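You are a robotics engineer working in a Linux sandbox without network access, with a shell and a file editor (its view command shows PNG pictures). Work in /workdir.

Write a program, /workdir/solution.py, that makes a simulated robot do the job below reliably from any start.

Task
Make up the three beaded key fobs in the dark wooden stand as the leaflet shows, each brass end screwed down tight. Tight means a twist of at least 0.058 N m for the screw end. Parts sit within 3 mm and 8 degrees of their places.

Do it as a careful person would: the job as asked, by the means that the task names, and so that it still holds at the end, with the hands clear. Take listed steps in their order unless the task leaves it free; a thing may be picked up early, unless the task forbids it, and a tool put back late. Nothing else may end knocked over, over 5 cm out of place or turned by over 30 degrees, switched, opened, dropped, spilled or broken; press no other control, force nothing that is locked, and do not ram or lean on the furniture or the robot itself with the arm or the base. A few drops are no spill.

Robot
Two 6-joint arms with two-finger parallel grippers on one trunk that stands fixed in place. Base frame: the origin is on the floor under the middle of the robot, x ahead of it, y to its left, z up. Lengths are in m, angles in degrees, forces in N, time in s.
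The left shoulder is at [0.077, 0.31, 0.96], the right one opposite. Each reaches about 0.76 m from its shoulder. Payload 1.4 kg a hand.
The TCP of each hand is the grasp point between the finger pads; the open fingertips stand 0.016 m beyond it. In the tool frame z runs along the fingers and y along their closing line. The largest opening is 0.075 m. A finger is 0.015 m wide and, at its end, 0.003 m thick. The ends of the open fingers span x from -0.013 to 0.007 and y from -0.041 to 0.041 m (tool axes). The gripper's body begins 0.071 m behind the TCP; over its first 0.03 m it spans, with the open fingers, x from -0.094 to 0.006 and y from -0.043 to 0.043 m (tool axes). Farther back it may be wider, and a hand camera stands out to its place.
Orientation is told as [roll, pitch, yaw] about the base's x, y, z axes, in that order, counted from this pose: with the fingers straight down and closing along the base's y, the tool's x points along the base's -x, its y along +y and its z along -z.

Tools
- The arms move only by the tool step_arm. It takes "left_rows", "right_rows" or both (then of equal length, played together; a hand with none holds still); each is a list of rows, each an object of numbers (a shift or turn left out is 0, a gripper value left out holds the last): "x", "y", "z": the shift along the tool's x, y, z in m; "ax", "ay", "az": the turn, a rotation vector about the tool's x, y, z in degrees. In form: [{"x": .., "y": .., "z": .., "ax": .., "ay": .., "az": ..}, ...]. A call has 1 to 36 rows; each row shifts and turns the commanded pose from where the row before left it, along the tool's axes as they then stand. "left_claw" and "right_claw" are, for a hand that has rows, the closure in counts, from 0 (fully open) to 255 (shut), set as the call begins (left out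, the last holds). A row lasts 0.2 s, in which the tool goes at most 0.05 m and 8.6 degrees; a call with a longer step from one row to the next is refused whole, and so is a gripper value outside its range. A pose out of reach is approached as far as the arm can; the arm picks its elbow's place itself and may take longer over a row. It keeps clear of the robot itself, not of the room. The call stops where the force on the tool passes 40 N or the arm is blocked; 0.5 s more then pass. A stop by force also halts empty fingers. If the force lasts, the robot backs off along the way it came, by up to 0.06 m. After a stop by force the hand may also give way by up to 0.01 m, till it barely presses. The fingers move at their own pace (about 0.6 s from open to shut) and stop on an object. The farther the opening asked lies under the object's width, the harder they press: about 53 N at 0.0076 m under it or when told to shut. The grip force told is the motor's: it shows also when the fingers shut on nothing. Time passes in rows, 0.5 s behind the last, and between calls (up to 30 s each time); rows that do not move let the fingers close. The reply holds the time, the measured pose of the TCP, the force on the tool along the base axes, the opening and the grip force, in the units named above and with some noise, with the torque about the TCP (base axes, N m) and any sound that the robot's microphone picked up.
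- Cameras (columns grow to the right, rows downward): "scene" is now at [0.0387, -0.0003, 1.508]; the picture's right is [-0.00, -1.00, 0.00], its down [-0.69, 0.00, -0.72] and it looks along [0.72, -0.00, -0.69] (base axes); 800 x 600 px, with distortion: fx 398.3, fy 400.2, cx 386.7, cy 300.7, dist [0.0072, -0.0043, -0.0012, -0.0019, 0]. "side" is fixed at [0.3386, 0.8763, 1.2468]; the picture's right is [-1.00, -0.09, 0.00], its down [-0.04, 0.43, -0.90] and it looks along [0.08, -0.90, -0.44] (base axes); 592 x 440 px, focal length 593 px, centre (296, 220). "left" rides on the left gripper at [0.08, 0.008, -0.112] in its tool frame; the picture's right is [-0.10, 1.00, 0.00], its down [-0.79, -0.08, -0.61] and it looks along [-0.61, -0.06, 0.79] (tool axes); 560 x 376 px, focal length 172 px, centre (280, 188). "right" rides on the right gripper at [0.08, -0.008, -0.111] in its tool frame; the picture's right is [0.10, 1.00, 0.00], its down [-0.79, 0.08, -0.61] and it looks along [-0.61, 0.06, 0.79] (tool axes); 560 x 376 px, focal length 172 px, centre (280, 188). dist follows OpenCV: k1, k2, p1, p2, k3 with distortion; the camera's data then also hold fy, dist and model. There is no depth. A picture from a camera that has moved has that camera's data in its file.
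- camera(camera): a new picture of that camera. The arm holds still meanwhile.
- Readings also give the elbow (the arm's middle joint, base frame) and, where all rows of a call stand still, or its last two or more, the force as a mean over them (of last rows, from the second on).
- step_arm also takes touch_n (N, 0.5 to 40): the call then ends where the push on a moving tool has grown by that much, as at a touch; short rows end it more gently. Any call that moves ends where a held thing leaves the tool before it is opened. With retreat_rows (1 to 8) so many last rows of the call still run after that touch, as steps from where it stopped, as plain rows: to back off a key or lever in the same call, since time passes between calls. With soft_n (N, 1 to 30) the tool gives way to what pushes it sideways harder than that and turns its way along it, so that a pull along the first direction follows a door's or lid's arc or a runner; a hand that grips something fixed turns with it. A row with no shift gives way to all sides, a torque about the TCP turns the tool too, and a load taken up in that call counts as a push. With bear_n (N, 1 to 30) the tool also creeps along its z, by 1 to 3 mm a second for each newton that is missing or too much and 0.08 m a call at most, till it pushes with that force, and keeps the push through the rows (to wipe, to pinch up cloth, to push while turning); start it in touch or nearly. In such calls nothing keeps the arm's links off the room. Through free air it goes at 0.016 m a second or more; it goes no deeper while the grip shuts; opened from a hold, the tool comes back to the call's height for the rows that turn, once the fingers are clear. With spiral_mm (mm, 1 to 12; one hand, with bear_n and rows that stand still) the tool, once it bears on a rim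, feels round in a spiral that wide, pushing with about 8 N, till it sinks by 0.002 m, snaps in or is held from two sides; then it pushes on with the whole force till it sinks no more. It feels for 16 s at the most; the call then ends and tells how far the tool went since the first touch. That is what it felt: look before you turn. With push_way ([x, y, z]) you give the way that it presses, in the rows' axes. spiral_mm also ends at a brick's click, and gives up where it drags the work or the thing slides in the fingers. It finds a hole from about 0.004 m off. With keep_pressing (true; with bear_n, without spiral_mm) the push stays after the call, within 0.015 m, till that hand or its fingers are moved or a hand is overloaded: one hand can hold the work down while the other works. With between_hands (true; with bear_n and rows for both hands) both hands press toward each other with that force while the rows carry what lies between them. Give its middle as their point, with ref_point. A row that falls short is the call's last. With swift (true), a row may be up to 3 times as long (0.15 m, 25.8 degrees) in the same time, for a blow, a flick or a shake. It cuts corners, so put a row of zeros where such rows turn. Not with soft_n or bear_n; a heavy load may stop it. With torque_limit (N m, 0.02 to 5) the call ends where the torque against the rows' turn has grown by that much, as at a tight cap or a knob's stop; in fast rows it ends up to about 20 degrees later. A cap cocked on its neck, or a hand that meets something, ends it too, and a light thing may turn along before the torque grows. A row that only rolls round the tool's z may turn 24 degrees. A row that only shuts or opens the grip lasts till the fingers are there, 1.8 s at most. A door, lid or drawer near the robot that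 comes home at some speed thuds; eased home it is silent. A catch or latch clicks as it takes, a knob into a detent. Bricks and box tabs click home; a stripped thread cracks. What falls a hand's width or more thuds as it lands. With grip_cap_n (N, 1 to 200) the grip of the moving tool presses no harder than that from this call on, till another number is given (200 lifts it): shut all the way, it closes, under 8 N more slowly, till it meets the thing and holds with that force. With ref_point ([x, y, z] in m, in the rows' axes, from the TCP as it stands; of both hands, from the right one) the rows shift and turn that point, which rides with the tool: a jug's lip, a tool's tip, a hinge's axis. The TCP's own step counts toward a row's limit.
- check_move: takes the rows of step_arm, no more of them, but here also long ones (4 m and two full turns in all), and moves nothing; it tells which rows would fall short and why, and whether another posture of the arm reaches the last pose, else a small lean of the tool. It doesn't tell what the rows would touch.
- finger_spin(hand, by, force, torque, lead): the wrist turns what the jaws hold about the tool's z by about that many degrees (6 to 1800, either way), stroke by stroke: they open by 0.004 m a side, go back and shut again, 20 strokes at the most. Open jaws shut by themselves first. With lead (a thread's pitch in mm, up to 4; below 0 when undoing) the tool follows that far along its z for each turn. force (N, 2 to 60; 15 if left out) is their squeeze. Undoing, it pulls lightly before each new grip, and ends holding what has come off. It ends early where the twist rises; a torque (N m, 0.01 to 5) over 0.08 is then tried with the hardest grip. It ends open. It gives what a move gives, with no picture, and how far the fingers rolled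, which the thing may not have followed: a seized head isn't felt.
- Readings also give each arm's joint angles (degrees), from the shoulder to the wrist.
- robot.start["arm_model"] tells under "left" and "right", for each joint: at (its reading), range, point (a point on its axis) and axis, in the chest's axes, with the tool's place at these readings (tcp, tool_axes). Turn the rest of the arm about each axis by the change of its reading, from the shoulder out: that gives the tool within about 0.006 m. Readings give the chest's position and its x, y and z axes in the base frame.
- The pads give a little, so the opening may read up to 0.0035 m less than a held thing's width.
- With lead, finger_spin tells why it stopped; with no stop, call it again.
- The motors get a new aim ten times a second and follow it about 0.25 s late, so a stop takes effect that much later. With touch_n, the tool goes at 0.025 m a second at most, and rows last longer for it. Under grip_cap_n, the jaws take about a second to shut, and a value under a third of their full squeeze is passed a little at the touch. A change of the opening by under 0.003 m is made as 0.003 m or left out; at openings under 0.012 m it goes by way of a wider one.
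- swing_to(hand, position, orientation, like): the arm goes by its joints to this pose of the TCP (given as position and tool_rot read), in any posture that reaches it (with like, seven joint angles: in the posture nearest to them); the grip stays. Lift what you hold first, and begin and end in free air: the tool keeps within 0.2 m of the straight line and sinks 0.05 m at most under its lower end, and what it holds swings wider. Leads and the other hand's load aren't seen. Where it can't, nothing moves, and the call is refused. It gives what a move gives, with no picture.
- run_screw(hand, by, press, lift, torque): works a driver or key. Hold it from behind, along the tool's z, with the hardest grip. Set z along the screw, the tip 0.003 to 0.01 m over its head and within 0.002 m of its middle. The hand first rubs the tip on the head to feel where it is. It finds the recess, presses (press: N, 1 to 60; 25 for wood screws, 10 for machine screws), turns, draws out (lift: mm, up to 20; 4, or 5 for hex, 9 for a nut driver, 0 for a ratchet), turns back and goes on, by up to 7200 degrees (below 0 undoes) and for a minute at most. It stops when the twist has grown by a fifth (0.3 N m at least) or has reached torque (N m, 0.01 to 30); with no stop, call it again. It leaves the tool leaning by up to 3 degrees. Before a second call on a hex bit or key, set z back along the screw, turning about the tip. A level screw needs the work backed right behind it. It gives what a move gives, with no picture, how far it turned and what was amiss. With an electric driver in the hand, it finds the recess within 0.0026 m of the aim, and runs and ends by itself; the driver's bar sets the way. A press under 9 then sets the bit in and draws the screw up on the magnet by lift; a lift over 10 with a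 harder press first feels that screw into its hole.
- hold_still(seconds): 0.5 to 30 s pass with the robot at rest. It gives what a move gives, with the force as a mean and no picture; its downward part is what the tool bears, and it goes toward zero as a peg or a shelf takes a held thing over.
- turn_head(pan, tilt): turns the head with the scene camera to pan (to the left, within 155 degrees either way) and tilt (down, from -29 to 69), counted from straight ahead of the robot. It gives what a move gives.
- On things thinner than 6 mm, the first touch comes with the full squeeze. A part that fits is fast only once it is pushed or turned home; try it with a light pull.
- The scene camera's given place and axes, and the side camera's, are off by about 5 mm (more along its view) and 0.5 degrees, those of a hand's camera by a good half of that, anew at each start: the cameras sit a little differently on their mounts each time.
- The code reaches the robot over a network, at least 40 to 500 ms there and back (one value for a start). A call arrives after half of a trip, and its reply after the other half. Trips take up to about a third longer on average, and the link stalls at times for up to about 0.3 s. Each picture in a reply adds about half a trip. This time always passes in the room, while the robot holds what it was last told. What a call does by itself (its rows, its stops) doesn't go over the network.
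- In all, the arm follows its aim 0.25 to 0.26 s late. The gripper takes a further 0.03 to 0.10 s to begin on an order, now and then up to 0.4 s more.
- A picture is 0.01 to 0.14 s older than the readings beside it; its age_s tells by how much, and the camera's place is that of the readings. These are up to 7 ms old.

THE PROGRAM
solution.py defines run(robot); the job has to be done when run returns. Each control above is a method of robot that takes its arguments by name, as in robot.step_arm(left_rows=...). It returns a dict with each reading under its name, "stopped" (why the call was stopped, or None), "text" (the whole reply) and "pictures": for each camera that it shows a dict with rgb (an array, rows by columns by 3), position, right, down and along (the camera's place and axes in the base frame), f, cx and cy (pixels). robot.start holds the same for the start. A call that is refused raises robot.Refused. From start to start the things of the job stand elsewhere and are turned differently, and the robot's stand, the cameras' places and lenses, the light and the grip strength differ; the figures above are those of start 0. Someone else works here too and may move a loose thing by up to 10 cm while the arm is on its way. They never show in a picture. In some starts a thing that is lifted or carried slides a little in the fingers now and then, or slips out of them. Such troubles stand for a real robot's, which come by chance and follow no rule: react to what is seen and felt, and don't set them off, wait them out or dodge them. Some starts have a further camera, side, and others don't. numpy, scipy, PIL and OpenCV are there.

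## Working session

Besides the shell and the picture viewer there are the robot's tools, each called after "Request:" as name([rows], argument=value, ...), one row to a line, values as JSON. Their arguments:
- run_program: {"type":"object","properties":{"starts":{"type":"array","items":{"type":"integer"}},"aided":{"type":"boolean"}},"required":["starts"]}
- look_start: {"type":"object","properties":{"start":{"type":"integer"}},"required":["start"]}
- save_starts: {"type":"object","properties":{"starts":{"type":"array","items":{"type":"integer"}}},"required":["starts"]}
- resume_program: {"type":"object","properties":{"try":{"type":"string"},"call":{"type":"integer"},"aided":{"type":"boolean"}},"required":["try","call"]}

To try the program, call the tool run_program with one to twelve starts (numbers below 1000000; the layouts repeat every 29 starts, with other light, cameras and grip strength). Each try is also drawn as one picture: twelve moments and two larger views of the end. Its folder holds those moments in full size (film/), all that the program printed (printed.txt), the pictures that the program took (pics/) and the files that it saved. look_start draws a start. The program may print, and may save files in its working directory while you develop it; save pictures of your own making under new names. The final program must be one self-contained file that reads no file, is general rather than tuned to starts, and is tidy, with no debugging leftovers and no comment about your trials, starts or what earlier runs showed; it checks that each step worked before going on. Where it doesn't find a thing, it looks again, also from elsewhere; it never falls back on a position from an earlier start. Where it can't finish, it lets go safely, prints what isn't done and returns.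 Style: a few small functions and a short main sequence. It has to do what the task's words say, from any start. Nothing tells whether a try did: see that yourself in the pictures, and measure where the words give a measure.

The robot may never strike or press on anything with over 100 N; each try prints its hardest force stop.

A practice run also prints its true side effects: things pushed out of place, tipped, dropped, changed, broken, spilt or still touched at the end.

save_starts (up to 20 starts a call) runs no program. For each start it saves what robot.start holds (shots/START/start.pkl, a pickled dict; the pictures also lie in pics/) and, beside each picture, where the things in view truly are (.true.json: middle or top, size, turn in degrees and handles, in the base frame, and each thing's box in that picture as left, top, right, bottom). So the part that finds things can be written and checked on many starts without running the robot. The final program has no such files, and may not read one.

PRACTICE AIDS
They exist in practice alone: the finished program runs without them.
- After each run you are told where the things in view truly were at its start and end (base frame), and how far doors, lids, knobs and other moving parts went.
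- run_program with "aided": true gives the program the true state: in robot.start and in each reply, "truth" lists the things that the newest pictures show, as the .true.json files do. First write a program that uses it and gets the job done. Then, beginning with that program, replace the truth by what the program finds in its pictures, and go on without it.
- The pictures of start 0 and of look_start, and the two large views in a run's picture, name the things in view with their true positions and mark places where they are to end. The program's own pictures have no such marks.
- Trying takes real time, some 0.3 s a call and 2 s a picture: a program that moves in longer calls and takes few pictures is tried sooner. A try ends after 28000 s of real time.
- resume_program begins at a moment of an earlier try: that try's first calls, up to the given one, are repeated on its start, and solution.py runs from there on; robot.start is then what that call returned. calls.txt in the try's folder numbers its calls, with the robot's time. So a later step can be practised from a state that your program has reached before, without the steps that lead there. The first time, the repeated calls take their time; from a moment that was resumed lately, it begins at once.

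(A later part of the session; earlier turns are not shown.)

```bash
cd /workdir && sed -n 1,420p solution.py
```

```text
"""Makes up three beaded key fobs: bars into the stand, beads layer by layer, brass ends screwed tight."""
import collections
import copy
import itertools

import cv2
import numpy as np
from scipy import ndimage as ndi
from scipy.spatial.transform import Rotation

EX, EY, EZ = np.eye(3)

JOINT_RANGE = np.radians([[-148, 173], [-88, 118], [2, 175], [-88, 88], [2, 178], [-118, 118]])
JOINT_PLAY = np.radians([0.11, 0, 0, 0, 0.04, 0.04])
# Spread of an arm's errors: base turn and shift, camera shift and turn, joint offsets, gains and play.
ERROR_SPREAD = np.r_[[0.02] * 3, [0.02] * 3, [0.003] * 3, [0.006] * 3, [0.03] * 6, [0.006] * 6, [0.5] * 6]
FINGERTIP = np.array([0.0073, 0, 0.0116])
GRIP_POINT, PAD = np.array([0.0042, 0, 0.0146]), np.array([0.003, 0, 0.0125])
# Balls (x, y, z, radius; tool axes) round the camera, its bracket, the body and the half-open fingers.
HAND = np.array([[.087, 0, -.121, .022], [.05, 0, -.125, .02], [-.008, .03, -.085, .016], [-.008, -.03, -.085, .016],
                 [0, .021, .008, .004], [0, -.021, .008, .004], [-.002, .025, -.012, .008], [-.002, -.025, -.012, .008]])
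OPEN, AJAR, SHUT = 125, 160, 255
BEARING_LAG = 0.011

MAT_Z, TRAY_Z, HOLDER_TOP, STAND_TOP = 0.741, 0.7445, 0.7615, 0.7664
MAT_PITCH = np.array([0.02593, 0.02533])
MAT_HALF = np.array([0.24, 0.40])
SURVEY_STEP = 0.0015
STAND_DOT = np.array([-0.018, 0.1105])
SLOT_Y = (0.075, 0.0, -0.075)
HOLDER_SIZE = np.array([0.058, 0.170])
BAR_SOCKETS = [(0.009, y) for y in (0.05, 0.0, -0.05)]
TAB, COLLAR = 0.018, 0.004
TRAVEL_Z = 0.875
HEAD_POSES = ((-3, 56), (-3, 56), (-16, 50), (10, 50))


class Trouble(Exception):
    """A step did not work out and may be tried again."""


class Unfinished(Exception):
    """The job cannot go on."""


def check(holds, complaint):
    if not holds:
        raise Trouble(complaint)


# ---------------------------------------------------------------- geometry

def turn(vector):
    return cv2.Rodrigues(np.asarray(vector, float))[0]


def turn_of(matrix):
    return Rotation.from_matrix(matrix).as_rotvec()


def tool_axes(roll, pitch, yaw):
    return Rotation.from_euler('xyz', [roll, pitch, yaw], degrees=True).as_matrix() * [-1, 1, -1]


def aim(heading, tilt):
    """Tool axes with the fingers leaning out by tilt toward heading and closing level."""
    return turn(EZ * np.radians(heading)) @ turn(-EY * np.radians(tilt)) * [-1, 1, -1]


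def heading_of(rot):
    return np.degrees(np.arctan2(-rot[0, 1], rot[1, 1]))


def tilt_of(rot):
    return np.degrees(np.arccos(-rot[2, 2]))


def ahead_of(rot):
    return np.cross(rot[:, 1], EZ)


def shoulder(side):
    return np.array([0.06, 0.3 * side, 0.96])


def forward(side, q):
    """TCP, tool axes, and a point on and the axis of each joint."""
    points = np.array([[0, 0, 0], [.02, 0, 0], [.02, 0, .264], [-.04, 0, .509], [-.04, 0, .583], [-.04, 0, .583]])
    axes = np.array([-side * EZ, EY, EY, EY, -side * EX, EY])
    rot, shift = np.eye(3), shoulder(side)
    for j in range(6):
        step = turn(axes[j] * q[j])
        point, points[j], axes[j] = points[j].copy(), rot @ points[j] + shift, rot @ axes[j]
        shift, rot = shift + rot @ (point - step @ point), rot @ step
    return rot @ [0.004, -side * 0.1663, 0.583] + shift, rot @ np.array([EX, side * EZ, -side * EY]).T, points, axes


def inverse(side, p, rot):
    """Joint angles for a tool pose, or None out of reach."""
    wrist = p - 0.1663 * rot[:, 2] - 0.044 * rot[:, 0] - shoulder(side)
    azimuth = np.arctan2(wrist[1], wrist[0])
    m = turn(-EZ * azimuth) @ rot @ np.array([EX, side * EZ, -side * EY])
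    pitch = np.arctan2(-side * m[0, 1], -side * m[2, 1]) % (2 * np.pi)
    x, z = np.hypot(*wrist[:2]) - 0.02 - 0.074 * np.sin(pitch), wrist[2] - 0.074 * np.cos(pitch)
    upper, lower, crank = 0.264, np.hypot(0.06, 0.245), np.arctan2(0.06, 0.245)
    cosine = (x * x + z * z - upper ** 2 - lower ** 2) / (2 * upper * lower)
    if abs(cosine) > 1:
        return None
    bend = np.arccos(cosine)
    lift = np.arctan2(x, z) - np.arctan2(lower * np.sin(bend), upper + lower * np.cos(bend))
    q = np.array([-side * azimuth, lift, bend + crank, pitch - lift - bend - crank,
                  np.arccos(np.clip(m[1, 1], -1, 1)), np.arctan2(-side * m[1, 0], side * m[1, 2])])
    return q if np.all((q > JOINT_RANGE[:, 0]) & (q < JOINT_RANGE[:, 1])) else None


# ---------------------------------------------------------------- pictures

class View:
    """A picture with its camera's pose."""

    def __init__(self, picture):
        self.rgb, self.at = picture['rgb'], np.array(picture['position'])
        u, _, v = np.linalg.svd(np.array([picture['right'], picture['down'], picture['along']]).T)
        self.rot = u @ v
        self.focal = np.array([picture['f'], picture.get('fy', picture['f'])])
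        self.centre = np.array([picture['cx'], picture['cy']]) - 0.5
        self.lens = np.array(picture.get('dist', np.zeros(5)))
        self.image = cv2.GaussianBlur(self.rgb.astype(np.float32), (0, 0), 0.5)

    def pixel(self, points):
        d = (np.asarray(points) - self.at) @ self.rot
        x, y = np.moveaxis(d[..., :2] / np.maximum(d[..., 2:], 1e-4), -1, 0)
        if self.lens.any():
            k1, k2, p1, p2, k3 = self.lens
            r = np.minimum(x * x + y * y, 2.0)
            gain = 1 + k1 * r + k2 * r * r + k3 * r ** 3
            x, y = x * gain + 2 * p1 * x * y + p2 * (r + 2 * x * x), y * gain + p1 * (r + 2 * y * y) + 2 * p2 * x * y
        return np.stack([x, y], -1) * self.focal + self.centre

    def rays(self, uv):
        xy = (np.asarray(uv) - self.centre) / self.focal
        return np.concatenate([xy, np.ones_like(xy[..., :1])], -1)

    def sample(self, uv):
        """Colours at a table of pixel places; black outside the picture."""
        return cv2.remap(self.image, uv.astype(np.float32), None, cv2.INTER_CUBIC).clip(0)

    def from_above(self, z, centre, half, step):
        """The picture's logarithm laid onto a level plane, and the place of each of its pixels."""
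        ticks = [c + np.arange(-round(h / step), round(h / step) + 1) * step for c, h in zip(centre, half)]
        points = np.stack(np.broadcast_arrays(ticks[0][:, None], ticks[1], z), -1)
        return np.log(self.sample(self.pixel(points)) + 8), points


def mat_lines(view):
    """Rays to points on the mat's grid lines, the coordinate that each line fixes, and weights."""
    grey, soft = cv2.GaussianBlur(view.image.mean(2), (0, 0), 0.5), cv2.GaussianBlur(view.image, (0, 0), 2.0)
    level, log = soft.mean(2) + 8, np.log(soft + 8)
    edge = np.abs(cv2.Sobel(log, -1, 1, 0)).max(2) + np.abs(cv2.Sobel(log, -1, 0, 1)).max(2)
    v, u = np.mgrid[:grey.shape[0], :grey.shape[1]].astype(np.float32)
    rays = view.rays(np.stack([u, v], -1)).astype(np.float32)
    near = -rays @ view.rot[2] > (view.at[2] - MAT_Z) / 0.45 * np.linalg.norm(rays, axis=2)
    plain, warm = near & (ndi.maximum_filter(edge, 3) < 0.28) & (level > 35), log[..., 0] - log[..., 2]
    plain[:3] = plain[-3:] = plain[:, :3] = plain[:, -3:] = False
    plain &= warm < np.percentile(np.r_[warm[plain], 0], 10) + 0.14
    fine = (grey - cv2.GaussianBlur(grey, (0, 0), 2.0)) / level * plain
    found = []
    for axis in (0, 1):
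        along = (view.rot[1 - axis, :2] - rays[..., :2] * view.rot[1 - axis, 2]).astype(np.float32)
        tx, ty = cv2.split(along / (np.linalg.norm(along, axis=2, keepdims=True) + 1e-9))
        ridge = sum(cv2.remap(fine, u + k * tx, v + k * ty, cv2.INTER_LINEAR) for k in np.linspace(-9, 9, 13).tolist()) / 13
        low, high = (cv2.remap(ridge, u - k * ty, v + k * tx, cv2.INTER_CUBIC) for k in (-1, 1))
        floor = max(0.003, -np.percentile(np.r_[ridge[plain], 0], 10))
        top = plain & (ridge > floor) & (ridge > low) & (ridge > high)
        shift = 0.5 * (high - low)[top] / (2 * ridge - low - high)[top]
        found.append(np.c_[view.rays(np.c_[u[top] - shift * ty[top], v[top] + shift * tx[top]]),
                           np.full(top.sum(), axis), np.minimum(ridge[top] / floor - 0.7, 2.0) / 2])
    found = np.vstack(found)
    return found[:, :3], found[:, 3].astype(int), found[:, 4]


def line_direction(rays, weights, axis):
    """The way that one family of grid lines runs, searched round the base axis."""
    rays = rays / np.linalg.norm(rays, axis=1)[:, None]

    def sharpness(tip):
        angle = np.arctan2(rays[:, axis] - tip[0] * rays[:, 1 - axis], tip[1] * rays[:, 1 - axis] - rays[:, 2])
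        return (np.diff(np.convolve(np.bincount(((angle + 3.2) * bins).astype(int), weights, 3), [1, 2, 1])) ** 2).sum()

    best = np.zeros(2)
    for step, count, bins in ((0.75, 12, 215), (0.2, 4, 345)):
        steps = np.radians(np.arange(-count, count + 1) * step)
        best = max(best + np.stack(np.meshgrid(steps, steps), -1).reshape(-1, 2), key=sharpness)
    way = np.ones(3)
    way[axis], way[2] = best
    return way / np.linalg.norm(way)


def seek_mat(view, origin):
    """A copy of a view whose pose is degrees and centimetres off, set onto the nearest fit of the grid."""
    view = copy.copy(view)
    rays, axis, weights = mat_lines(view)
    along_y, along_x = (line_direction(rays[axis == a] @ view.rot.T, weights[axis == a], a) for a in (0, 1))
    u, _, v = np.linalg.svd(np.array([along_x, along_y, np.cross(along_x, along_y)]))
    view.rot = u @ v @ view.rot
    rays, axis, weights = mat_lines(view)
    rays = rays @ view.rot.T
    heights = view.at[2] - MAT_Z + np.arange(-0.025, 0.025, 0.0004)
    waves = np.array([np.exp(2j * np.pi / MAT_PITCH[a] * np.outer(heights, rays[axis == a, a] / -rays[axis == a, 2]))
                      @ weights[axis == a] for a in (0, 1)])
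    best = np.abs(waves).sum(0).argmax()
    xy = origin - np.angle(waves[:, best]) / (2 * np.pi) * MAT_PITCH
    view.at = np.r_[xy + np.round((view.at[:2] - xy) / MAT_PITCH) * MAT_PITCH, MAT_Z + heights[best]]
    return view


def fit_mat(view, origin):
    """A copy of a view with its pose fitted to the grid, that pose's covariance and the share of points that fit."""
    view = copy.copy(view)
    rays, axis, weights = mat_lines(view)
    across, rows, moved = np.eye(3)[axis], np.arange(len(axis)), np.zeros(6)
    prior = np.diag(np.r_[[0.02] * 3, [0.004] * 3] ** -2) * 5
    for width in (3, 3, 2, 2, 1.5, 1.2, 1, 1):
        way, height = rays @ view.rot.T, view.at[2] - MAT_Z
        hit = view.at[axis] - way[rows, axis] * height / np.minimum(way[:, 2], -1e-3)
        line = origin[axis] + np.round((hit - origin[axis]) / MAT_PITCH[axis]) * MAT_PITCH[axis]
        normal = across * height + np.outer(line - view.at[axis], EZ)
        scale = view.focal[0] / (np.linalg.norm((normal @ view.rot)[:, :2], axis=1) + 1e-9)
        miss = (normal * way).sum(1) * scale
        slope = np.c_[np.cross(way, normal), -across[:, :2] * way[:, 2:], way[rows, axis]] * scale[:, None]
        usable = weights * (-0.025 * way[:, 2] * scale > 6)
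        trust = usable / (1 + (miss / width) ** 2) ** 2
        info = slope.T @ (slope * trust[:, None]) + prior
        step = -np.linalg.solve(info, slope.T @ (trust * miss) + prior @ moved)
        view.rot, view.at, moved = turn(step[:3]) @ view.rot, view.at + step[3:], moved + step
    view.spread, view.share = 5 * np.linalg.inv(info), trust.sum() / (usable.sum() + 60)
    return view


def find_stand(views, centre, half):
    """The middle of the dark stand, by its wood and its white dot; None if it does not show."""
    logs, places = zip(*(view.from_above(STAND_TOP, centre, np.add(half, (0.04, 0.13)), 0.001) for view in views))
    log, points = np.median(logs, 0), places[0]
    red = log[..., 0] - log[..., 1]
    wood, white = cv2.blur(np.clip((red - 0.15) / 0.15, 0, 1), (250, 64)), log.mean(2) - red
    dot = cv2.GaussianBlur(white, (0, 0), 3) - cv2.GaussianBlur(white, (0, 0), 8)
    score = (wood ** 2 * np.roll(dot, -np.round(STAND_DOT * 1000).astype(int), (0, 1)))[40:-40, 130:-130]
    return points[40:-40, 130:-130, :2].reshape(-1, 2)[score.argmax()] if score.max() > 0.3 else None


def find_fingertips(views, near):
    """The pixels of the fingers' ends, which stay dark while the background changes."""
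    grey, tips = np.percentile([view.image.mean(2) for view in views], 80, axis=0).astype(np.float32), []
    for uv in near:
        patch = cv2.resize(cv2.getRectSubPix(grey, (31, 31), uv.tolist()), None, fx=8, fy=8, interpolation=cv2.INTER_CUBIC)
        labels, _ = ndi.label(patch < np.percentile(patch, [3, 60]).mean())
        rows, columns = np.nonzero(labels == np.bincount(labels[-1], minlength=2)[1:].argmax() + 1)
        tips.append(uv + (np.array([columns[rows < rows.min() + 16].mean(), rows.min()]) + 0.5) / 8 - 15.5)
    return np.array(tips)


# ---------------------------------------------------------------- parts

def lathe(radius, low, high, bottom=0.0, top=0.0):
    """Points on an upright round body whose rims are rounded off."""
    rim, ring = np.linspace(0, np.pi / 2, 5), np.linspace(0, 2 * np.pi, 32, endpoint=False)
    r = np.r_[radius - bottom + bottom * np.sin(rim), radius - top + top * np.cos(rim)][:, None]
    z = np.r_[low + bottom - bottom * np.cos(rim), high - top + top * np.sin(rim)][:, None]
    return np.stack(np.broadcast_arrays(r * np.cos(ring), r * np.sin(ring), z), -1).reshape(-1, 3)


def slot_outline(yaw):
    return [np.array([[x, y, 0] for x in (-0.0017, 0.0017) for y in (-0.0075, 0.0075)]) @ turn(EZ * np.radians(yaw)).T]


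# A shape: its convex pieces, its height, the gap that the fingers read on it, and how high the fingertips take it.
Shape = collections.namedtuple('Shape', 'name pieces height gap hold')
BARREL = Shape('barrel', [lathe(.0081, 0, .0155, .0032, .0032), lathe(.0027, .0152, .0152)], .015, .0156, .0035)
DISC = Shape('disc', [lathe(.0102, 0, .0105, .003, .003), lathe(.0027, .0102, .0102)], .010, .0196, .0025)
END = Shape('end', [lathe(.0078, 0, .0155, .0018, .0053)], .0155, .0152, .005)
BAR = Shape('bar', [lathe(.0063, .018, .0215, 0, .001), lathe(.0018, .026, .090)], .090, .003, .055)
BAR_HEAD = [np.vstack([BAR.pieces[0], lathe(.007, 0, .018, .006) * [0.2, 1, 1]]), lathe(.0018, .026, .046)]

# Logarithms of red and of blue over green, and of brightness, all against the mat.
COLOURS = [('black', (0.09, -0.08, -0.4)), ('white', (0.06, -0.06, 0.5)), ('red', (0.8, -0.13, -0.35)),
           ('orange', (0.8, -0.42, -0.3)), ('brown', (0.36, -0.34, -0.4)), ('yellow', (0.22, -0.92, 0.0)),
           ('yellow', (0.1, -0.65, 0.25)), ('green', (-0.22, -0.52, -0.45)), ('blue', (-0.19, 0.48, -0.45)),
           ('purple', (0.33, 0.42, -0.3))]
Blob = collections.namedtuple('Blob', 'foot colour ground strength')


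def outline(view, points):
    """Pixels about evenly spread round a convex piece, and the outward normals there."""
    uv = view.pixel(points)
    hull = uv[cv2.convexHull(uv.astype(np.float32), returnPoints=False)[:, 0]]
    hull = np.r_[hull, hull[:1]]
    along = np.r_[0, np.cumsum(np.linalg.norm(np.diff(hull, axis=0), axis=1))]
    stops = np.linspace(0, along[-1], int(np.clip(along[-1], 8, 60)), endpoint=False)
    edge = np.c_[np.interp(stops, along, hull[:, 0]), np.interp(stops, along, hull[:, 1])]
    way = np.roll(edge, -1, 0) - np.roll(edge, 1, 0)
    return edge, way[:, ::-1] * [1, -1] / (np.linalg.norm(way, axis=1)[:, None] + 1e-9)


def contrast(view, pieces, foot, offsets, probe=0.8):
    """How sharply a shape's outline shows in a picture, for each offset from its foot."""
    scores = []
    for piece in pieces:
        middle, (edge, normal) = foot + piece.mean(0), outline(view, foot + piece)
        uv = edge + (view.pixel(middle + offsets) - view.pixel(middle))[:, None]
        outer, inner = (view.sample(uv + way * probe * normal) + 25 for way in (1, -1))
        scores.append(np.sqrt(np.linalg.norm(np.log(outer / inner), axis=2).clip(0, 0.8)))
    return np.hstack(scores).mean(1)


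def shows(view, pieces, foot):
    return contrast(view, pieces, foot, np.zeros((1, 3)))[0]


def grid(half, step, axes=(EX, EY)):
    ticks = np.arange(-round(half / step), round(half / step) + 1) * step
    return np.stack(np.meshgrid(ticks, ticks), -1).reshape(-1, 2) @ np.array(axes)


def locate(views, pieces, guess, reach, axes=(EX, EY)):
    """The foot near a guess, along two axes, at which the outline fits the pictures best, and how well."""
    foot = np.array(guess, float)
    for half, step, probe in ((reach, 0.001, 1.2), (0.002, 0.0004, 0.8), (0.0004, 0.0001, 0.8)):
        offsets = grid(half, step, axes)
        scores = np.mean([contrast(view, pieces, foot, offsets, probe) for view in views], 0)
        foot += offsets[scores.argmax()]
    return foot, scores.max()


def spot_bead(view, shape, guess, reach):
    """The rough foot of a standing bead near a guess, by its outline and by its bore, which is darker than its rim."""
    offsets, top = grid(reach, 0.001), guess + shape.height * EZ
    shift = (view.pixel(top + offsets) - view.pixel(top))[:, None]
    rim, bore = (np.log(view.sample(view.pixel(top + lathe(radius, 0, 0)[:32:4]) + shift).mean(2) + 25)
                 for radius in (0.0048, 0.0008))
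    shade = (np.percentile(rim, 25, axis=1) - bore.mean(1)).clip(0, 0.8)
    scores = contrast(view, shape.pieces, guess, offsets, 1.2) + 0.4 * shade - 400 * (offsets ** 2).sum(1)
    return guess + offsets[scores.argmax()]


def tint(log):
    return np.stack([log[..., 0] - log[..., 1], log[..., 2] - log[..., 1], log.mean(-1)], -1)


def mat_tint(view, stand):
    """The tint of the mat, which is the bluest large thing in view."""
    tints = tint(view.from_above(MAT_Z, stand, MAT_HALF, 0.005)[0]).reshape(-1, 3)
    tints = tints[tints[:, 2] > 3.9]
    warm = tints[:, 0] - tints[:, 1]
    return np.median(tints[warm <= np.percentile(warm, 40)], 0)


def colour_miss(colour, name):
    return min(np.linalg.norm((colour - value) / (0.1, 0.13, 0.35)) for other, value in COLOURS if other == name)


def colour_name(colour):
    return min((name for name, _ in COLOURS), key=lambda name: colour_miss(colour, name))


def part_colour(view, shape, foot, stand):
    """The hue of a standing part's side and the brightness of its top, which is in the hand's shade."""
    side, top = (np.median(tint(np.log(view.sample(view.pixel(foot + lathe(radius, z, z)[:32])[None])[0] + 8)), 0)
                 for radius, z in ((0.004, 0.3 * shape.height), (0.0052, shape.height)))
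    return np.r_[side[:2], top[2] + 0.5] - mat_tint(view, stand)


def stack_rise(before, after, foot):
    """By how much the beads on a bar have risen from one picture to another."""
    def stripes(view, rise):
        toward = (view.at - foot) * [1, 1, 0] / np.linalg.norm((view.at - foot)[:2])
        line = foot + 0.008 * toward + np.outer(np.arange(0.008, 0.056, 0.0005) + rise, EZ)
        band = line[:, None] + np.outer([-0.003, 0, 0.003], np.cross(toward, EZ))
        return tint(np.log(view.sample(view.pixel(band)) + 8)).mean(1) * (1, 1, 0.4)

    return min(np.arange(-0.004, 0.016, 0.0005), key=lambda rise: np.abs(stripes(after, rise) - stripes(before, 0)).mean())


def ring_mean(image, inner, outer):
    x, y = np.mgrid[-14:15, -14:15] * SURVEY_STEP
    kernel = (np.abs(np.hypot(x / 1.15, y) - (inner + outer) / 2) <= (outer - inner) / 2).astype(np.float32)
    return cv2.filter2D(image, -1, kernel / kernel.sum())


def find_blobs(view, stand, z):
    """Bead-sized spots that stand out from an even ground."""
    log, points = view.from_above(z, stand - (0.03, 0), (0.21, MAT_HALF[1]), SURVEY_STEP)
    tints = (tint(log) - mat_tint(view, stand)).astype(np.float32)
    ground, square = ring_mean(tints, 0.013, 0.017), (tints ** 2).sum(2)
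    level = (ground ** 2).sum(2)
    rough = np.sqrt((ring_mean(square, 0.013, 0.017) - level).clip(0))
    apart = np.sqrt((ring_mean(square, 0, 0.009) - 2 * (ring_mean(tints, 0, 0.009) * ground).sum(2) + level).clip(0))
    strength, colour = cv2.GaussianBlur(apart / (rough + 0.04), (0, 0), 1), ring_mean(tints, 0.0025, 0.0065)
    peaks = (strength == ndi.maximum_filter(strength, 13)) & (strength > 1.5)
    points[..., 2] = np.where(ground[..., 2] + 2 * (ground[..., 0] - ground[..., 1]) > 0.4, TRAY_Z, MAT_Z + 0.0005)
    return [Blob(*values) for values in zip(points[peaks], colour[peaks], ground[peaks], strength[peaks])]


def find_holder(view, stand):
    """The middle and the yaw of the light wooden holder, or None."""
    log, points = view.from_above(HOLDER_TOP, stand, MAT_HALF, SURVEY_STEP)
    tints, found = tint(log) - mat_tint(view, stand), [(0.012, None)]
    small, large = (cv2.getStructuringElement(cv2.MORPH_ELLIPSE, (size, size)) for size in (11, 19))
    for warmth in (0.24, 0.29, 0.34):
        wood = ((tints[..., 0] - tints[..., 1] > warmth) & (tints[..., 2] > 0.05)).astype(np.uint8)
        wood = cv2.morphologyEx(wood, cv2.MORPH_CLOSE, small, borderType=cv2.BORDER_CONSTANT, borderValue=0)
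        labels, count = ndi.label(cv2.morphologyEx(wood, cv2.MORPH_OPEN, large, borderValue=0))
        for label in range(1, count + 1):
            middle, size, angle = cv2.minAreaRect(points[labels == label][:, :2].astype(np.float32) * 1000)
            if (labels == label).sum() * (SURVEY_STEP * 1000) ** 2 > 0.85 * np.prod(size):
                yaw = (angle + 90 * (size[0] > size[1]) + 90) % 180 - 90
                found.append((np.abs(np.sort(size) / 1000 - HOLDER_SIZE).max(), (np.array(middle) / 1000, yaw)))
    return min(found, key=lambda item: item[0])[1]


# ---------------------------------------------------------------- arms
```

```bash
cd /workdir && sed -n 420,850p solution.py
```

```text
# ---------------------------------------------------------------- arms

class Arm:
    """One arm, with the difference between its readings and its true pose learnt from the mat's grid."""

    def __init__(self, bench, name):
        self.bench, self.robot, self.name, self.side = bench, bench.robot, name, 1 if name == 'left' else -1
        self.errors, self.doubt, self.sights = np.zeros(len(ERROR_SPREAD)), np.diag(ERROR_SPREAD ** 2), []
        self.play, self.q, self.drifts = np.zeros(6), None, []
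        self.tcp_shift, self.strain, self.held, self.errand = np.zeros(3), np.zeros(3), None, None
        start = self.robot.start
        view, rot = View(start['pictures'][name]), tool_axes(*start[name + '_tool_rot'])
        self.mount = rot.T @ (view.at - start[name + '_position']), rot.T @ view.rot
        self.read(start)

    def read(self, reply):
        self.reply, self.gap = reply, reply[self.name + '_finger_gap']
        self.set_told(np.array(reply[self.name + '_position']), tool_axes(*reply[self.name + '_tool_rot']))

    def stopped_by(self, words):
        return words in (self.reply.get('stopped') or '')

    def set_told(self, p, rot):
        q = inverse(self.side, p, rot)
        if q is None:
            q = np.radians(np.delete(self.reply[self.name + '_joint angles'], 2))
        self.play = self.play if self.q is None else self.play_at(q)
        self.q, self.told = q, (p, rot)
        self.p, self.rot = self.true_pose(q, self.play)

    def play_at(self, q):
        return np.clip(self.play + self.q - q, -JOINT_PLAY, JOINT_PLAY)

    def model(self, q, play):
        """Tool pose, camera pose, and how the camera pose changes with the errors."""
        e, base = self.errors, shoulder(self.side)
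        terms = np.hstack([np.eye(6), np.diag(q - np.radians([0, 40, 80, 30, 90, 0])), np.diag(play)])
        p, rot, points, axes = forward(self.side, q + play + terms @ e[12:])
        at, look = p + rot @ (self.mount[0] + e[6:9]), rot @ self.mount[1] @ turn(e[9:12])
        slope = np.block([[np.eye(3), np.zeros((3, 6)), look, axes.T @ terms],
                          [np.cross(np.eye(3), at - base).T, np.eye(3), rot, np.zeros((3, 3)),
                           np.cross(axes, at - points).T @ terms]])
        lean, foot = turn(e[:3]), base + e[3:6]
        return lean @ (p + rot @ self.tcp_shift - base) + foot, lean @ rot, lean @ (at - base) + foot, lean @ look, slope

    def true_pose(self, q, play):
        """The model's tool pose, set right by what the latest pictures from like postures showed."""
        p, rot = self.model(q, play)[:2]
        fix, total = np.zeros(6), 0.01
        for age, (posture, drift) in enumerate(self.drifts):
            weight = 0.35 ** age * np.exp(-4 * np.sum((q - posture) ** 2))
            fix, total = fix + weight * drift, total + weight
        return p + fix[3:] / total, turn(fix[:3] / total) @ rot

    def refit(self):
        info, pull = np.diag(ERROR_SPREAD ** -2), -self.errors / ERROR_SPREAD ** 2
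        for q, play, rot, at, weight in self.sights[:10] + self.sights[10:][-50:]:
            _, _, model_at, model_rot, slope = self.model(q, play)
            miss = np.r_[turn_of(rot @ model_rot.T), at - model_at]
            trust = 1 / (1 + miss @ weight @ miss / 40) if len(self.sights) > 8 else 1
            info, pull = info + trust * slope.T @ weight @ slope, pull + trust * slope.T @ weight @ miss
        self.doubt = np.linalg.inv(info)
        self.errors = self.errors + self.doubt @ pull

    def learn(self, fit):
        """Takes a camera pose from the grid into the model, unless it may belong to another square."""
        noise = np.diag(np.r_[[0.0012] * 3, [0.0004] * 3] ** 2)
        _, _, at, rot, slope = self.model(self.q, self.play)
        miss = np.r_[turn_of(fit.rot @ rot.T), fit.at - at]
        odds = miss @ np.linalg.solve(slope @ self.doubt @ slope.T + fit.spread + 2 * noise, miss)
        if fit.share < (0.4 if len(self.sights) > 4 else 0.6) or odds > (160 if fit.share > 0.6 else 40):
            return
        self.sights.append((self.q, self.play, fit.rot, fit.at, np.linalg.inv(fit.spread + noise)))
        for _ in range(1 if len(self.sights) > 8 else 4):
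            self.refit()
        p, _, at, rot, _ = self.model(self.q, self.play)
        noise = noise * max(1, odds / 4)
        fix = noise @ np.linalg.solve(fit.spread + noise, np.r_[turn_of(fit.rot @ rot.T), fit.at - at])
        self.drifts = [(self.q, np.r_[fix[:3], fix[3:] + np.cross(fix[:3], p - at)])] + self.drifts[:5]

    def pose_view(self, view):
        """Gives a picture just taken the true pose of the hand and of its camera."""
        self.p, self.rot = view.tool = self.true_pose(self.q, self.play)
        view.at = self.p + self.rot @ (self.mount[0] + self.errors[6:9] - self.tcp_shift)
        view.rot = self.rot @ self.mount[1] @ turn(self.errors[9:12])
        return view

    def look(self):
        """A picture of the hand's camera, taken once the arm is at rest, with its true pose."""
        for _ in range(4):
            reply, before, origin = self.robot.camera(camera=self.name), self.told[0], self.bench.origin
            view = View(reply['pictures'][self.name])
            rot = view.rot @ self.mount[1].T
            self.set_told(view.at - rot @ self.mount[0], rot)
            if np.linalg.norm(self.told[0] - before) < 0.0005:
                break
        fit = fit_mat(self.pose_view(view), origin)
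        if len(self.sights) < 6:
            fit = max(fit, fit_mat(seek_mat(view, origin), origin), key=lambda fit: fit.share)
        self.learn(fit)
        self.pose_view(view)
        return view

    def shift_frame(self, shift):
        self.errors[3:6] += shift
        self.sights = [(q, play, rot, at + shift, weight) for q, play, rot, at, weight in self.sights]
        self.set_told(*self.told)

    def measure_fingers(self, views):
        """Puts the TCP where the open fingers show in the pictures."""
        view, (p, rot) = views[-1], views[-1].tool
        rays = view.rays(find_fingertips(views, view.pixel(p + (FINGERTIP + np.outer([1, -1], EY) * 0.0385) @ rot.T)))
        rays = rays @ view.rot.T @ rot
        rays = rays / rays[:, 2:]
        middle = rot.T @ (view.at - p) + rays.mean(0) * 0.0775 / np.linalg.norm(rays[0] - rays[1])
        if np.abs(middle - FINGERTIP).max() < 0.005:
            self.tcp_shift = self.tcp_shift + middle - FINGERTIP

    def rough_joints(self, p, rot):
        base, lean = shoulder(self.side), turn(self.errors[:3])
        q = inverse(self.side, lean.T @ (p - base - self.errors[3:6]) + base, lean.T @ rot)
        return None if q is None else q - self.errors[12:18]

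    def joints_for(self, p, rot):
        """The readings at which the tool truly has this pose, or None out of reach."""
        q = self.rough_joints(p, rot)
        if q is None:
            return None
        for _ in range(3):
            got_p, got_rot = self.true_pose(q, self.play_at(q))
            tcp, _, points, axes = forward(self.side, q)
            slope, miss = np.vstack([axes.T, np.cross(axes, tcp - points).T]), np.r_[turn_of(rot @ got_rot.T), p - got_p]
            q = q + np.linalg.solve(slope.T @ slope + 1e-6 * np.eye(6), slope.T @ miss)
        return q if np.all((q > JOINT_RANGE[:, 0]) & (q < JOINT_RANGE[:, 1])) else None

    def rows_through(self, path):
        rows, last, (p, rot) = [], self.q, self.told
        for q in path:
            end_p, end_rot = forward(self.side, q)[:2]
            count = int(max(np.linalg.norm(end_p - p) / 0.035, np.linalg.norm(turn_of(end_rot @ rot.T)) / 0.125,
                            np.abs(q - last).max() / 0.15)) + 1
            for share in np.arange(1, count + 1) / count:
                next_p, next_rot = forward(self.side, last + (q - last) * share)[:2]
                step = np.r_[rot.T @ (next_p - p), np.degrees(turn_of(rot.T @ next_rot))]
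                rows.append(dict(zip(('x', 'y', 'z', 'ax', 'ay', 'az'), step.tolist())))
                p, rot = next_p, next_rot
            last = q
        return rows

    def send(self, path, claw=None, wait=0, **options):
        """Sets the claw, waits some rows and goes through a list of joint readings; tells whether it got through."""
        rows = [{'x': 0.0}] * wait + self.rows_through(path)
        if claw is not None:
            options[self.name + '_claw'] = claw
        for first in range(0, len(rows), 36):
            try:
                self.read(self.robot.step_arm(**{self.name + '_rows': rows[first:first + 36]}, **options))
            except self.robot.Refused as refusal:
                raise Trouble(f'a move was refused: {refusal}') from refusal
            if self.reply['stopped']:
                return False
        return True

    def move(self, p, rot=None, step=0.03, **options):
        """Goes straight to a true pose. What it falls short by adds up in strain."""
        rot = self.rot if rot is None else rot
        spin = turn_of(rot @ self.rot.T)
        count = int(max(np.linalg.norm(p - self.p) / step, np.linalg.norm(spin) / 0.11)) + 1
        path = [self.joints_for(self.p + (p - self.p) * share, turn(spin * share) @ self.rot)
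                for share in np.arange(1, count + 1) / count]
        check(path[-1] is not None, 'a place is out of reach')
        check(self.send([q for q in path if q is not None], **options), 'the arm was stopped')
        self.strain = self.strain + p - self.p

    def place_of(self, point):
        return self.p + self.rot @ point

    def bring(self, point, goal, rot, **options):
        """Takes a point that rides with the tool to a goal."""
        self.move(goal - rot @ point, rot, **options)

    def creep(self, point, goal, rot, step=0.0025, push=BEARING_LAG):
        """Lowers a point to a goal in short steps, steering gently; False if it comes to bear first."""
        while self.place_of(point)[2] > goal[2] + step / 2:
            if self.strain[2] < -push:
                return False
            here = self.place_of(point)
            self.bring(point, here + (goal - here) * [0.6, 0.6, 0] - step * EZ, rot)
        return True

    def lower(self, point, goal, rot, run_up=0.012, **options):
        """Comes down to just over a goal and creeps the rest of the way."""
        self.bring(point, goal + run_up * EZ, rot, step=0.008)
        self.strain = np.zeros(3)
        return self.creep(point, goal, rot, **options)

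    def ease(self):
        """Takes back most of the push."""
        self.move(self.p - self.strain * [0.5, 0.5, 0.7])

    def grip(self, force):
        check(self.send([], SHUT, wait=6, grip_cap_n=force), 'the arm was stopped')

    def let_go(self):
        self.send([], AJAR, wait=3)
        self.held = None

    def rise(self, point=GRIP_POINT):
        """Lifts a point that rides with the tool to the height for travel."""
        lack = TRAVEL_Z + 0.004 - self.place_of(point)[2]
        if lack > 0.008:
            inward = (shoulder(self.side) - self.p) * [1, 1, 0]
            goals = [self.p + lack * EZ + share * inward for share in (0, 0.01, 0.025, 0.05, 0.1)]
            self.move(next((goal for goal in goals if self.joints_for(goal, self.rot) is not None), goals[-1]), step=0.012)

    def travel(self, point, goal, rot, **options):
        """Carries a point over everything to above a goal, keeping in front of the leaflet."""
        self.rise(point)
        here, front = self.place_of(point), self.bench.stand[0]
        if here[0] > front + 0.02 and abs(here[1] - goal[1]) > 0.03:
            self.bring(point, np.r_[front - 0.01, here[1], TRAVEL_Z], self.rot)
        self.bring(point, np.r_[goal[:2], TRAVEL_Z], rot, **options)

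    def park(self):
        """Goes back beside the trunk, out of the scene camera's way."""
        beside = 0.0 if self.bench.stand is None else self.bench.stand[1] * self.side
        home = np.array([0.22, self.side * max(0.3, beside + (0.40 if self.side > 0 else 0.33)), 0.95])
        if np.linalg.norm(home - self.p) > 0.03:
            self.rise()
            self.move(home, aim(0, 0))

    def calibrate(self):
        """Looks at the mat from several postures to learn the arm's errors."""
        far, views = min(self.bench.stand[0] - 0.06, 0.54), []
        for x, y, z, swing, tilt in ((.44, .14, .92, 0, 18), (.45, .12, .9, 15, 25), (.48, .16, .91, -20, 35),
                                     (far, .08, .91, 0, 45), (.44, 0, .9, -20, 20), (far - .02, -.03, .9, 15, 42),
                                     (.48, .24, .89, 15, 25), (.42, .1, .89, -10, 10)):
            p = np.array([x, y * self.side, z])
            rot = aim(self.bearing(p) + swing * self.side, tilt)
            if self.joints_for(p, rot) is not None:
                self.move(p, rot, claw=0)
                views.append(self.look())
        check(len(self.sights) > 4, "the mat's grid does not show")
        self.measure_fingers(views)
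        return views

    def bearing(self, p):
        away = p - shoulder(self.side)
        return np.degrees(np.arctan2(away[1], away[0]))


# ---------------------------------------------------------------- the bench

class Bench:
    """The robot and what it knows of the table."""

    def __init__(self, robot):
        self.robot, self.origin, self.stand = robot, np.zeros(2), None
        self.arms, self.anchored = [Arm(self, 'right'), Arm(self, 'left')], []
        self.scene, self.holder, self.beads, self.ends, self.tried, self.failures = None, None, [], [], [], 0
        self.sockets, self.slots, self.stacks, self.screwed = list(BAR_SOCKETS), [], [[], [], []], [0.0, 0.0, 0.0]

    def look_over(self, pan, tilt):
        for arm in self.arms:
            arm.park()
        self.robot.turn_head(pan=pan, tilt=tilt)
        self.scene = View(self.robot.camera(camera='scene')['pictures']['scene'])

    def settle_in(self):
        """Finds the stand and ties both arms to it."""
        for pose in HEAD_POSES:
            if self.stand is None:
                self.look_over(*pose)
                self.stand = find_stand([self.scene], (0.58, -0.05), (0.2, 0.25))
        check(self.stand is not None, 'the stand is not to be seen')
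        self.slots = [np.r_[self.stand + (0, y), STAND_TOP] for y in SLOT_Y]
        for arm in self.arms:
            if arm not in self.anchored:
                self.anchor(arm, arm.calibrate())
                arm.park()

    def anchor(self, arm, views):
        """Picks, of the grid's like squares, the one that puts the stand where the scene camera saw it."""
        seen = find_stand(views, self.stand, (0.06, 0.06))
        check(seen is not None, "the stand does not show in the hand's pictures")
        shift = self.stand - seen
        if self.anchored:
            shift = np.round(shift / MAT_PITCH) * MAT_PITCH
        else:
            self.origin = self.origin + shift
        arm.shift_frame(np.r_[shift, 0])
        self.anchored.append(arm)

    def survey(self):
        """Finds the loose things anew, with the head turned another way after each failed try."""
        self.look_over(*HEAD_POSES[self.failures % len(HEAD_POSES)])
        self.holder = find_holder(self.scene, self.stand) or self.holder
        check(self.holder is not None, 'the holder is not to be seen')
        self.beads = [blob for blob in find_blobs(self.scene, self.stand, 0.751) if self.is_bead(blob)]
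        self.ends = [np.r_[blob.foot[:2], HOLDER_TOP] for blob in find_blobs(self.scene, self.stand, HOLDER_TOP + 0.007)
                     if self.over_holder(blob.foot, 0.003) and blob.colour[1] - blob.ground[1] < -0.27]

    def on_holder(self, place, z):
        middle, yaw = self.holder
        return np.r_[middle, z] + turn(EZ * np.radians(yaw)) @ np.r_[place, 0]

    def over_holder(self, point, margin):
        local = turn(-EZ * np.radians(self.holder[1])) @ (point - self.on_holder((0, 0), 0))
        return np.all(np.abs(local[:2]) < HOLDER_SIZE / 2 + margin)

    def tries_at(self, foot):
        return sum(np.linalg.norm(foot - place) < 0.015 for place in self.tried)

    def tip(self, fob):
        return self.slots[fob] + (BAR.height - TAB) * EZ

    def seat(self, fob, level):
        """Where the foot of the bead with that number belongs; the bar counts as the first part."""
        return self.slots[fob] + (COLLAR + sum(shape.height for shape in self.stacks[fob][1:level])) * EZ

    def is_bead(self, blob):
        """Whether a blob is coloured like a bead and lies on a tray or the mat, off the holder and the leaflet."""
        name, away = colour_name(blob.colour), blob.foot[:2] - self.stand
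        return (not self.over_holder(blob.foot, (0.012, 0.008))
                and blob.ground[0] < 0.24 and away[0] < (-0.035 if abs(away[1]) < 0.15 else 0.16)
                and colour_miss(blob.colour, name) < 3.5 and blob.strength > (1.7 if name == 'white' else 2.6))

    def columns(self, spare):
        """Upright cylinders (x, y, radius, top) round all that stands about, but for what stands at spare."""
        wide = [(*self.stand + (0, y), 0.034, STAND_TOP) for y in np.linspace(-0.11, 0.11, 9)]
        wide += [(*self.on_holder((0, y), 0)[:2], 0.032, HOLDER_TOP) for y in np.linspace(-0.06, 0.06, 5)]
        thin = [(*bead.foot[:2], 0.0105, bead.foot[2] + BARREL.height) for bead in self.beads]
        thin += [(*foot[:2], 0.009, foot[2] + END.height) for foot in self.ends]
        thin += [(*self.on_holder(socket, 0)[:2], 0.004, TRAY_Z + BAR.height) for socket in self.sockets]
        thin += [(*self.tip(fob)[:2], 0.011, self.tip(fob)[2] + 0.012) for fob in range(3) if self.stacks[fob]]
        return np.array(wide + [column for column in thin if np.linalg.norm(column[:2] - spare[:2]) > 0.012])

    def free_spots(self):
        """Places on the bare mat in front of the stand."""
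        log, points = self.scene.from_above(MAT_Z, self.stand - (0.12, 0), (0.12, 0.3), 0.005)
        tints = tint(log) - mat_tint(self.scene, self.stand)
        bare = np.pad((np.abs(tints[..., 2]) < 0.3) & (np.abs(tints[..., :2]).max(2) < 0.09), 1)
        room = ndi.distance_transform_edt(bare)[1:-1, 1:-1] * 0.005
        return points[::4, ::4][room[::4, ::4] > 0.032] + 0.0005 * EZ


# ---------------------------------------------------------------- planning

TILTS, HEADINGS = np.arange(22, 53, 3.0), np.arange(-72, 73, 6.0)
Plan = collections.namedtuple('Plan', 'cost arm source first second hold')


def stretch_cost(arm, point, rot):
    """How near the arm is to the end of its reach with its grip at a point."""
    q = arm.rough_joints(point - rot @ GRIP_POINT, rot)
    if q is None or min((q - JOINT_RANGE[:, 0]).min(), (JOINT_RANGE[:, 1] - q).min()) < 0.07 or q[2] < 0.56:
        return np.inf
    return (max(0.95 - q[2], 0) / 0.18) ** 2


def pose_cost(arm, point, heading, tilt, columns, top):
    """How awkward it is to come down on a point this way."""
    rot = aim(heading, tilt)
    cost = stretch_cost(arm, point, rot)
    if cost == np.inf:
        return cost
    balls = point + (HAND[:, :3] - GRIP_POINT) @ rot.T
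    across = np.linalg.norm(balls[:, None, :2] - columns[:, :2], axis=2) - columns[:, 2]
    room = np.hypot(across.clip(0), (balls[:, 2:] - columns[:, 3]).clip(0)).min(1) - HAND[:, 3]
    room[0] = min(room[0], balls[0, 2] - HAND[0, 3] - TRAY_Z - 0.006)
    if room.min() < 0.002:
        return np.inf
    return (max(cost, stretch_cost(arm, np.r_[point[:2], top], rot)) + (((0.012 - room).clip(0) / 0.004) ** 2).sum()
            + ((heading - arm.bearing(point)) / 22) ** 2 + ((tilt - 32) / 18) ** 2)


def pose_costs(bench, arm, foot, hold, yaw=0.0):
    columns, point = bench.columns(foot), foot + hold * EZ
    return np.array([[pose_cost(arm, point, heading + yaw, tilt, columns, TRAVEL_Z + hold) for heading in HEADINGS]
                     for tilt in TILTS])


def plan_carry(bench, arm, source, target, hold, yaw=None):
    """The tool axes to take a part with and to set it down with; with yaw, the part must turn back by that much."""
    first, second = pose_costs(bench, arm, source, hold, yaw or 0.0), pose_costs(bench, arm, target, hold)
    total = first[:, :, None] + second[:, None, :]
    if yaw is not None:
        total = np.where(np.eye(len(HEADINGS)), total, np.inf)
    tilt, start, end = np.unravel_index(total.argmin(), total.shape)
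    return Plan(total.min(), arm, source, aim(HEADINGS[start] + (yaw or 0.0), TILTS[tilt]),
                aim(HEADINGS[end], TILTS[tilt]), hold)


def cheapest(plans):
    plan = min(plans, key=lambda plan: plan.cost, default=None)
    return plan if plan and plan.cost < np.inf else None


def plan_relay(bench, source, target, hold):
    """A plan to a free spot from which the other arm can go on, and that spot."""
    first, second = sorted(bench.arms, key=lambda arm: np.linalg.norm(source - shoulder(arm.side)))
    spots = sorted(bench.free_spots(), key=lambda spot: max(np.linalg.norm(spot - shoulder(side)) for side in (1, -1)))
    options = []
    for spot in spots[:24:2]:
        plan = plan_carry(bench, first, source, spot, hold)
        options.append((plan.cost + plan_carry(bench, second, spot, target, hold).cost, plan, spot))
    return min(options, key=lambda option: option[0], default=(np.inf, None, None))


def plan_strokes(bench, arm, point, tilts, stretch):
    """The width, the tilt and the two headings of the widest easy turn about a point."""
    columns, best = bench.columns(point), (0, 0, 0, 0)
    for tilt in tilts:
        easy = [heading for heading in range(-66, 67, 3) if abs(heading - arm.bearing(point)) < 48
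                and stretch_cost(arm, point, aim(heading, tilt)) <= stretch
                and pose_cost(arm, point, heading, tilt, columns, point[2] + 0.03) < 11]
        run = max(np.split(easy, np.nonzero(np.diff(easy) > 3)[0] + 1), key=len)
        if len(run) and run[-1] - run[0] > best[0]:
            best = run[-1] - run[0], tilt, run[-1], run[0]
    return best


# ---------------------------------------------------------------- taking and setting down

def side_step(bench, plan):
    """A shift to the easier side of a part, for a second line of sight to it."""
    def cost(shift):
        place = plan.source + shift
        return stretch_cost(plan.arm, place + 0.1 * EZ, plan.first) + 10 * max(place[0] - bench.stand[0], 0) + abs(place[1])

    return min((way * 0.06 * plan.first[:, 1] for way in (1, -1)), key=cost)
```

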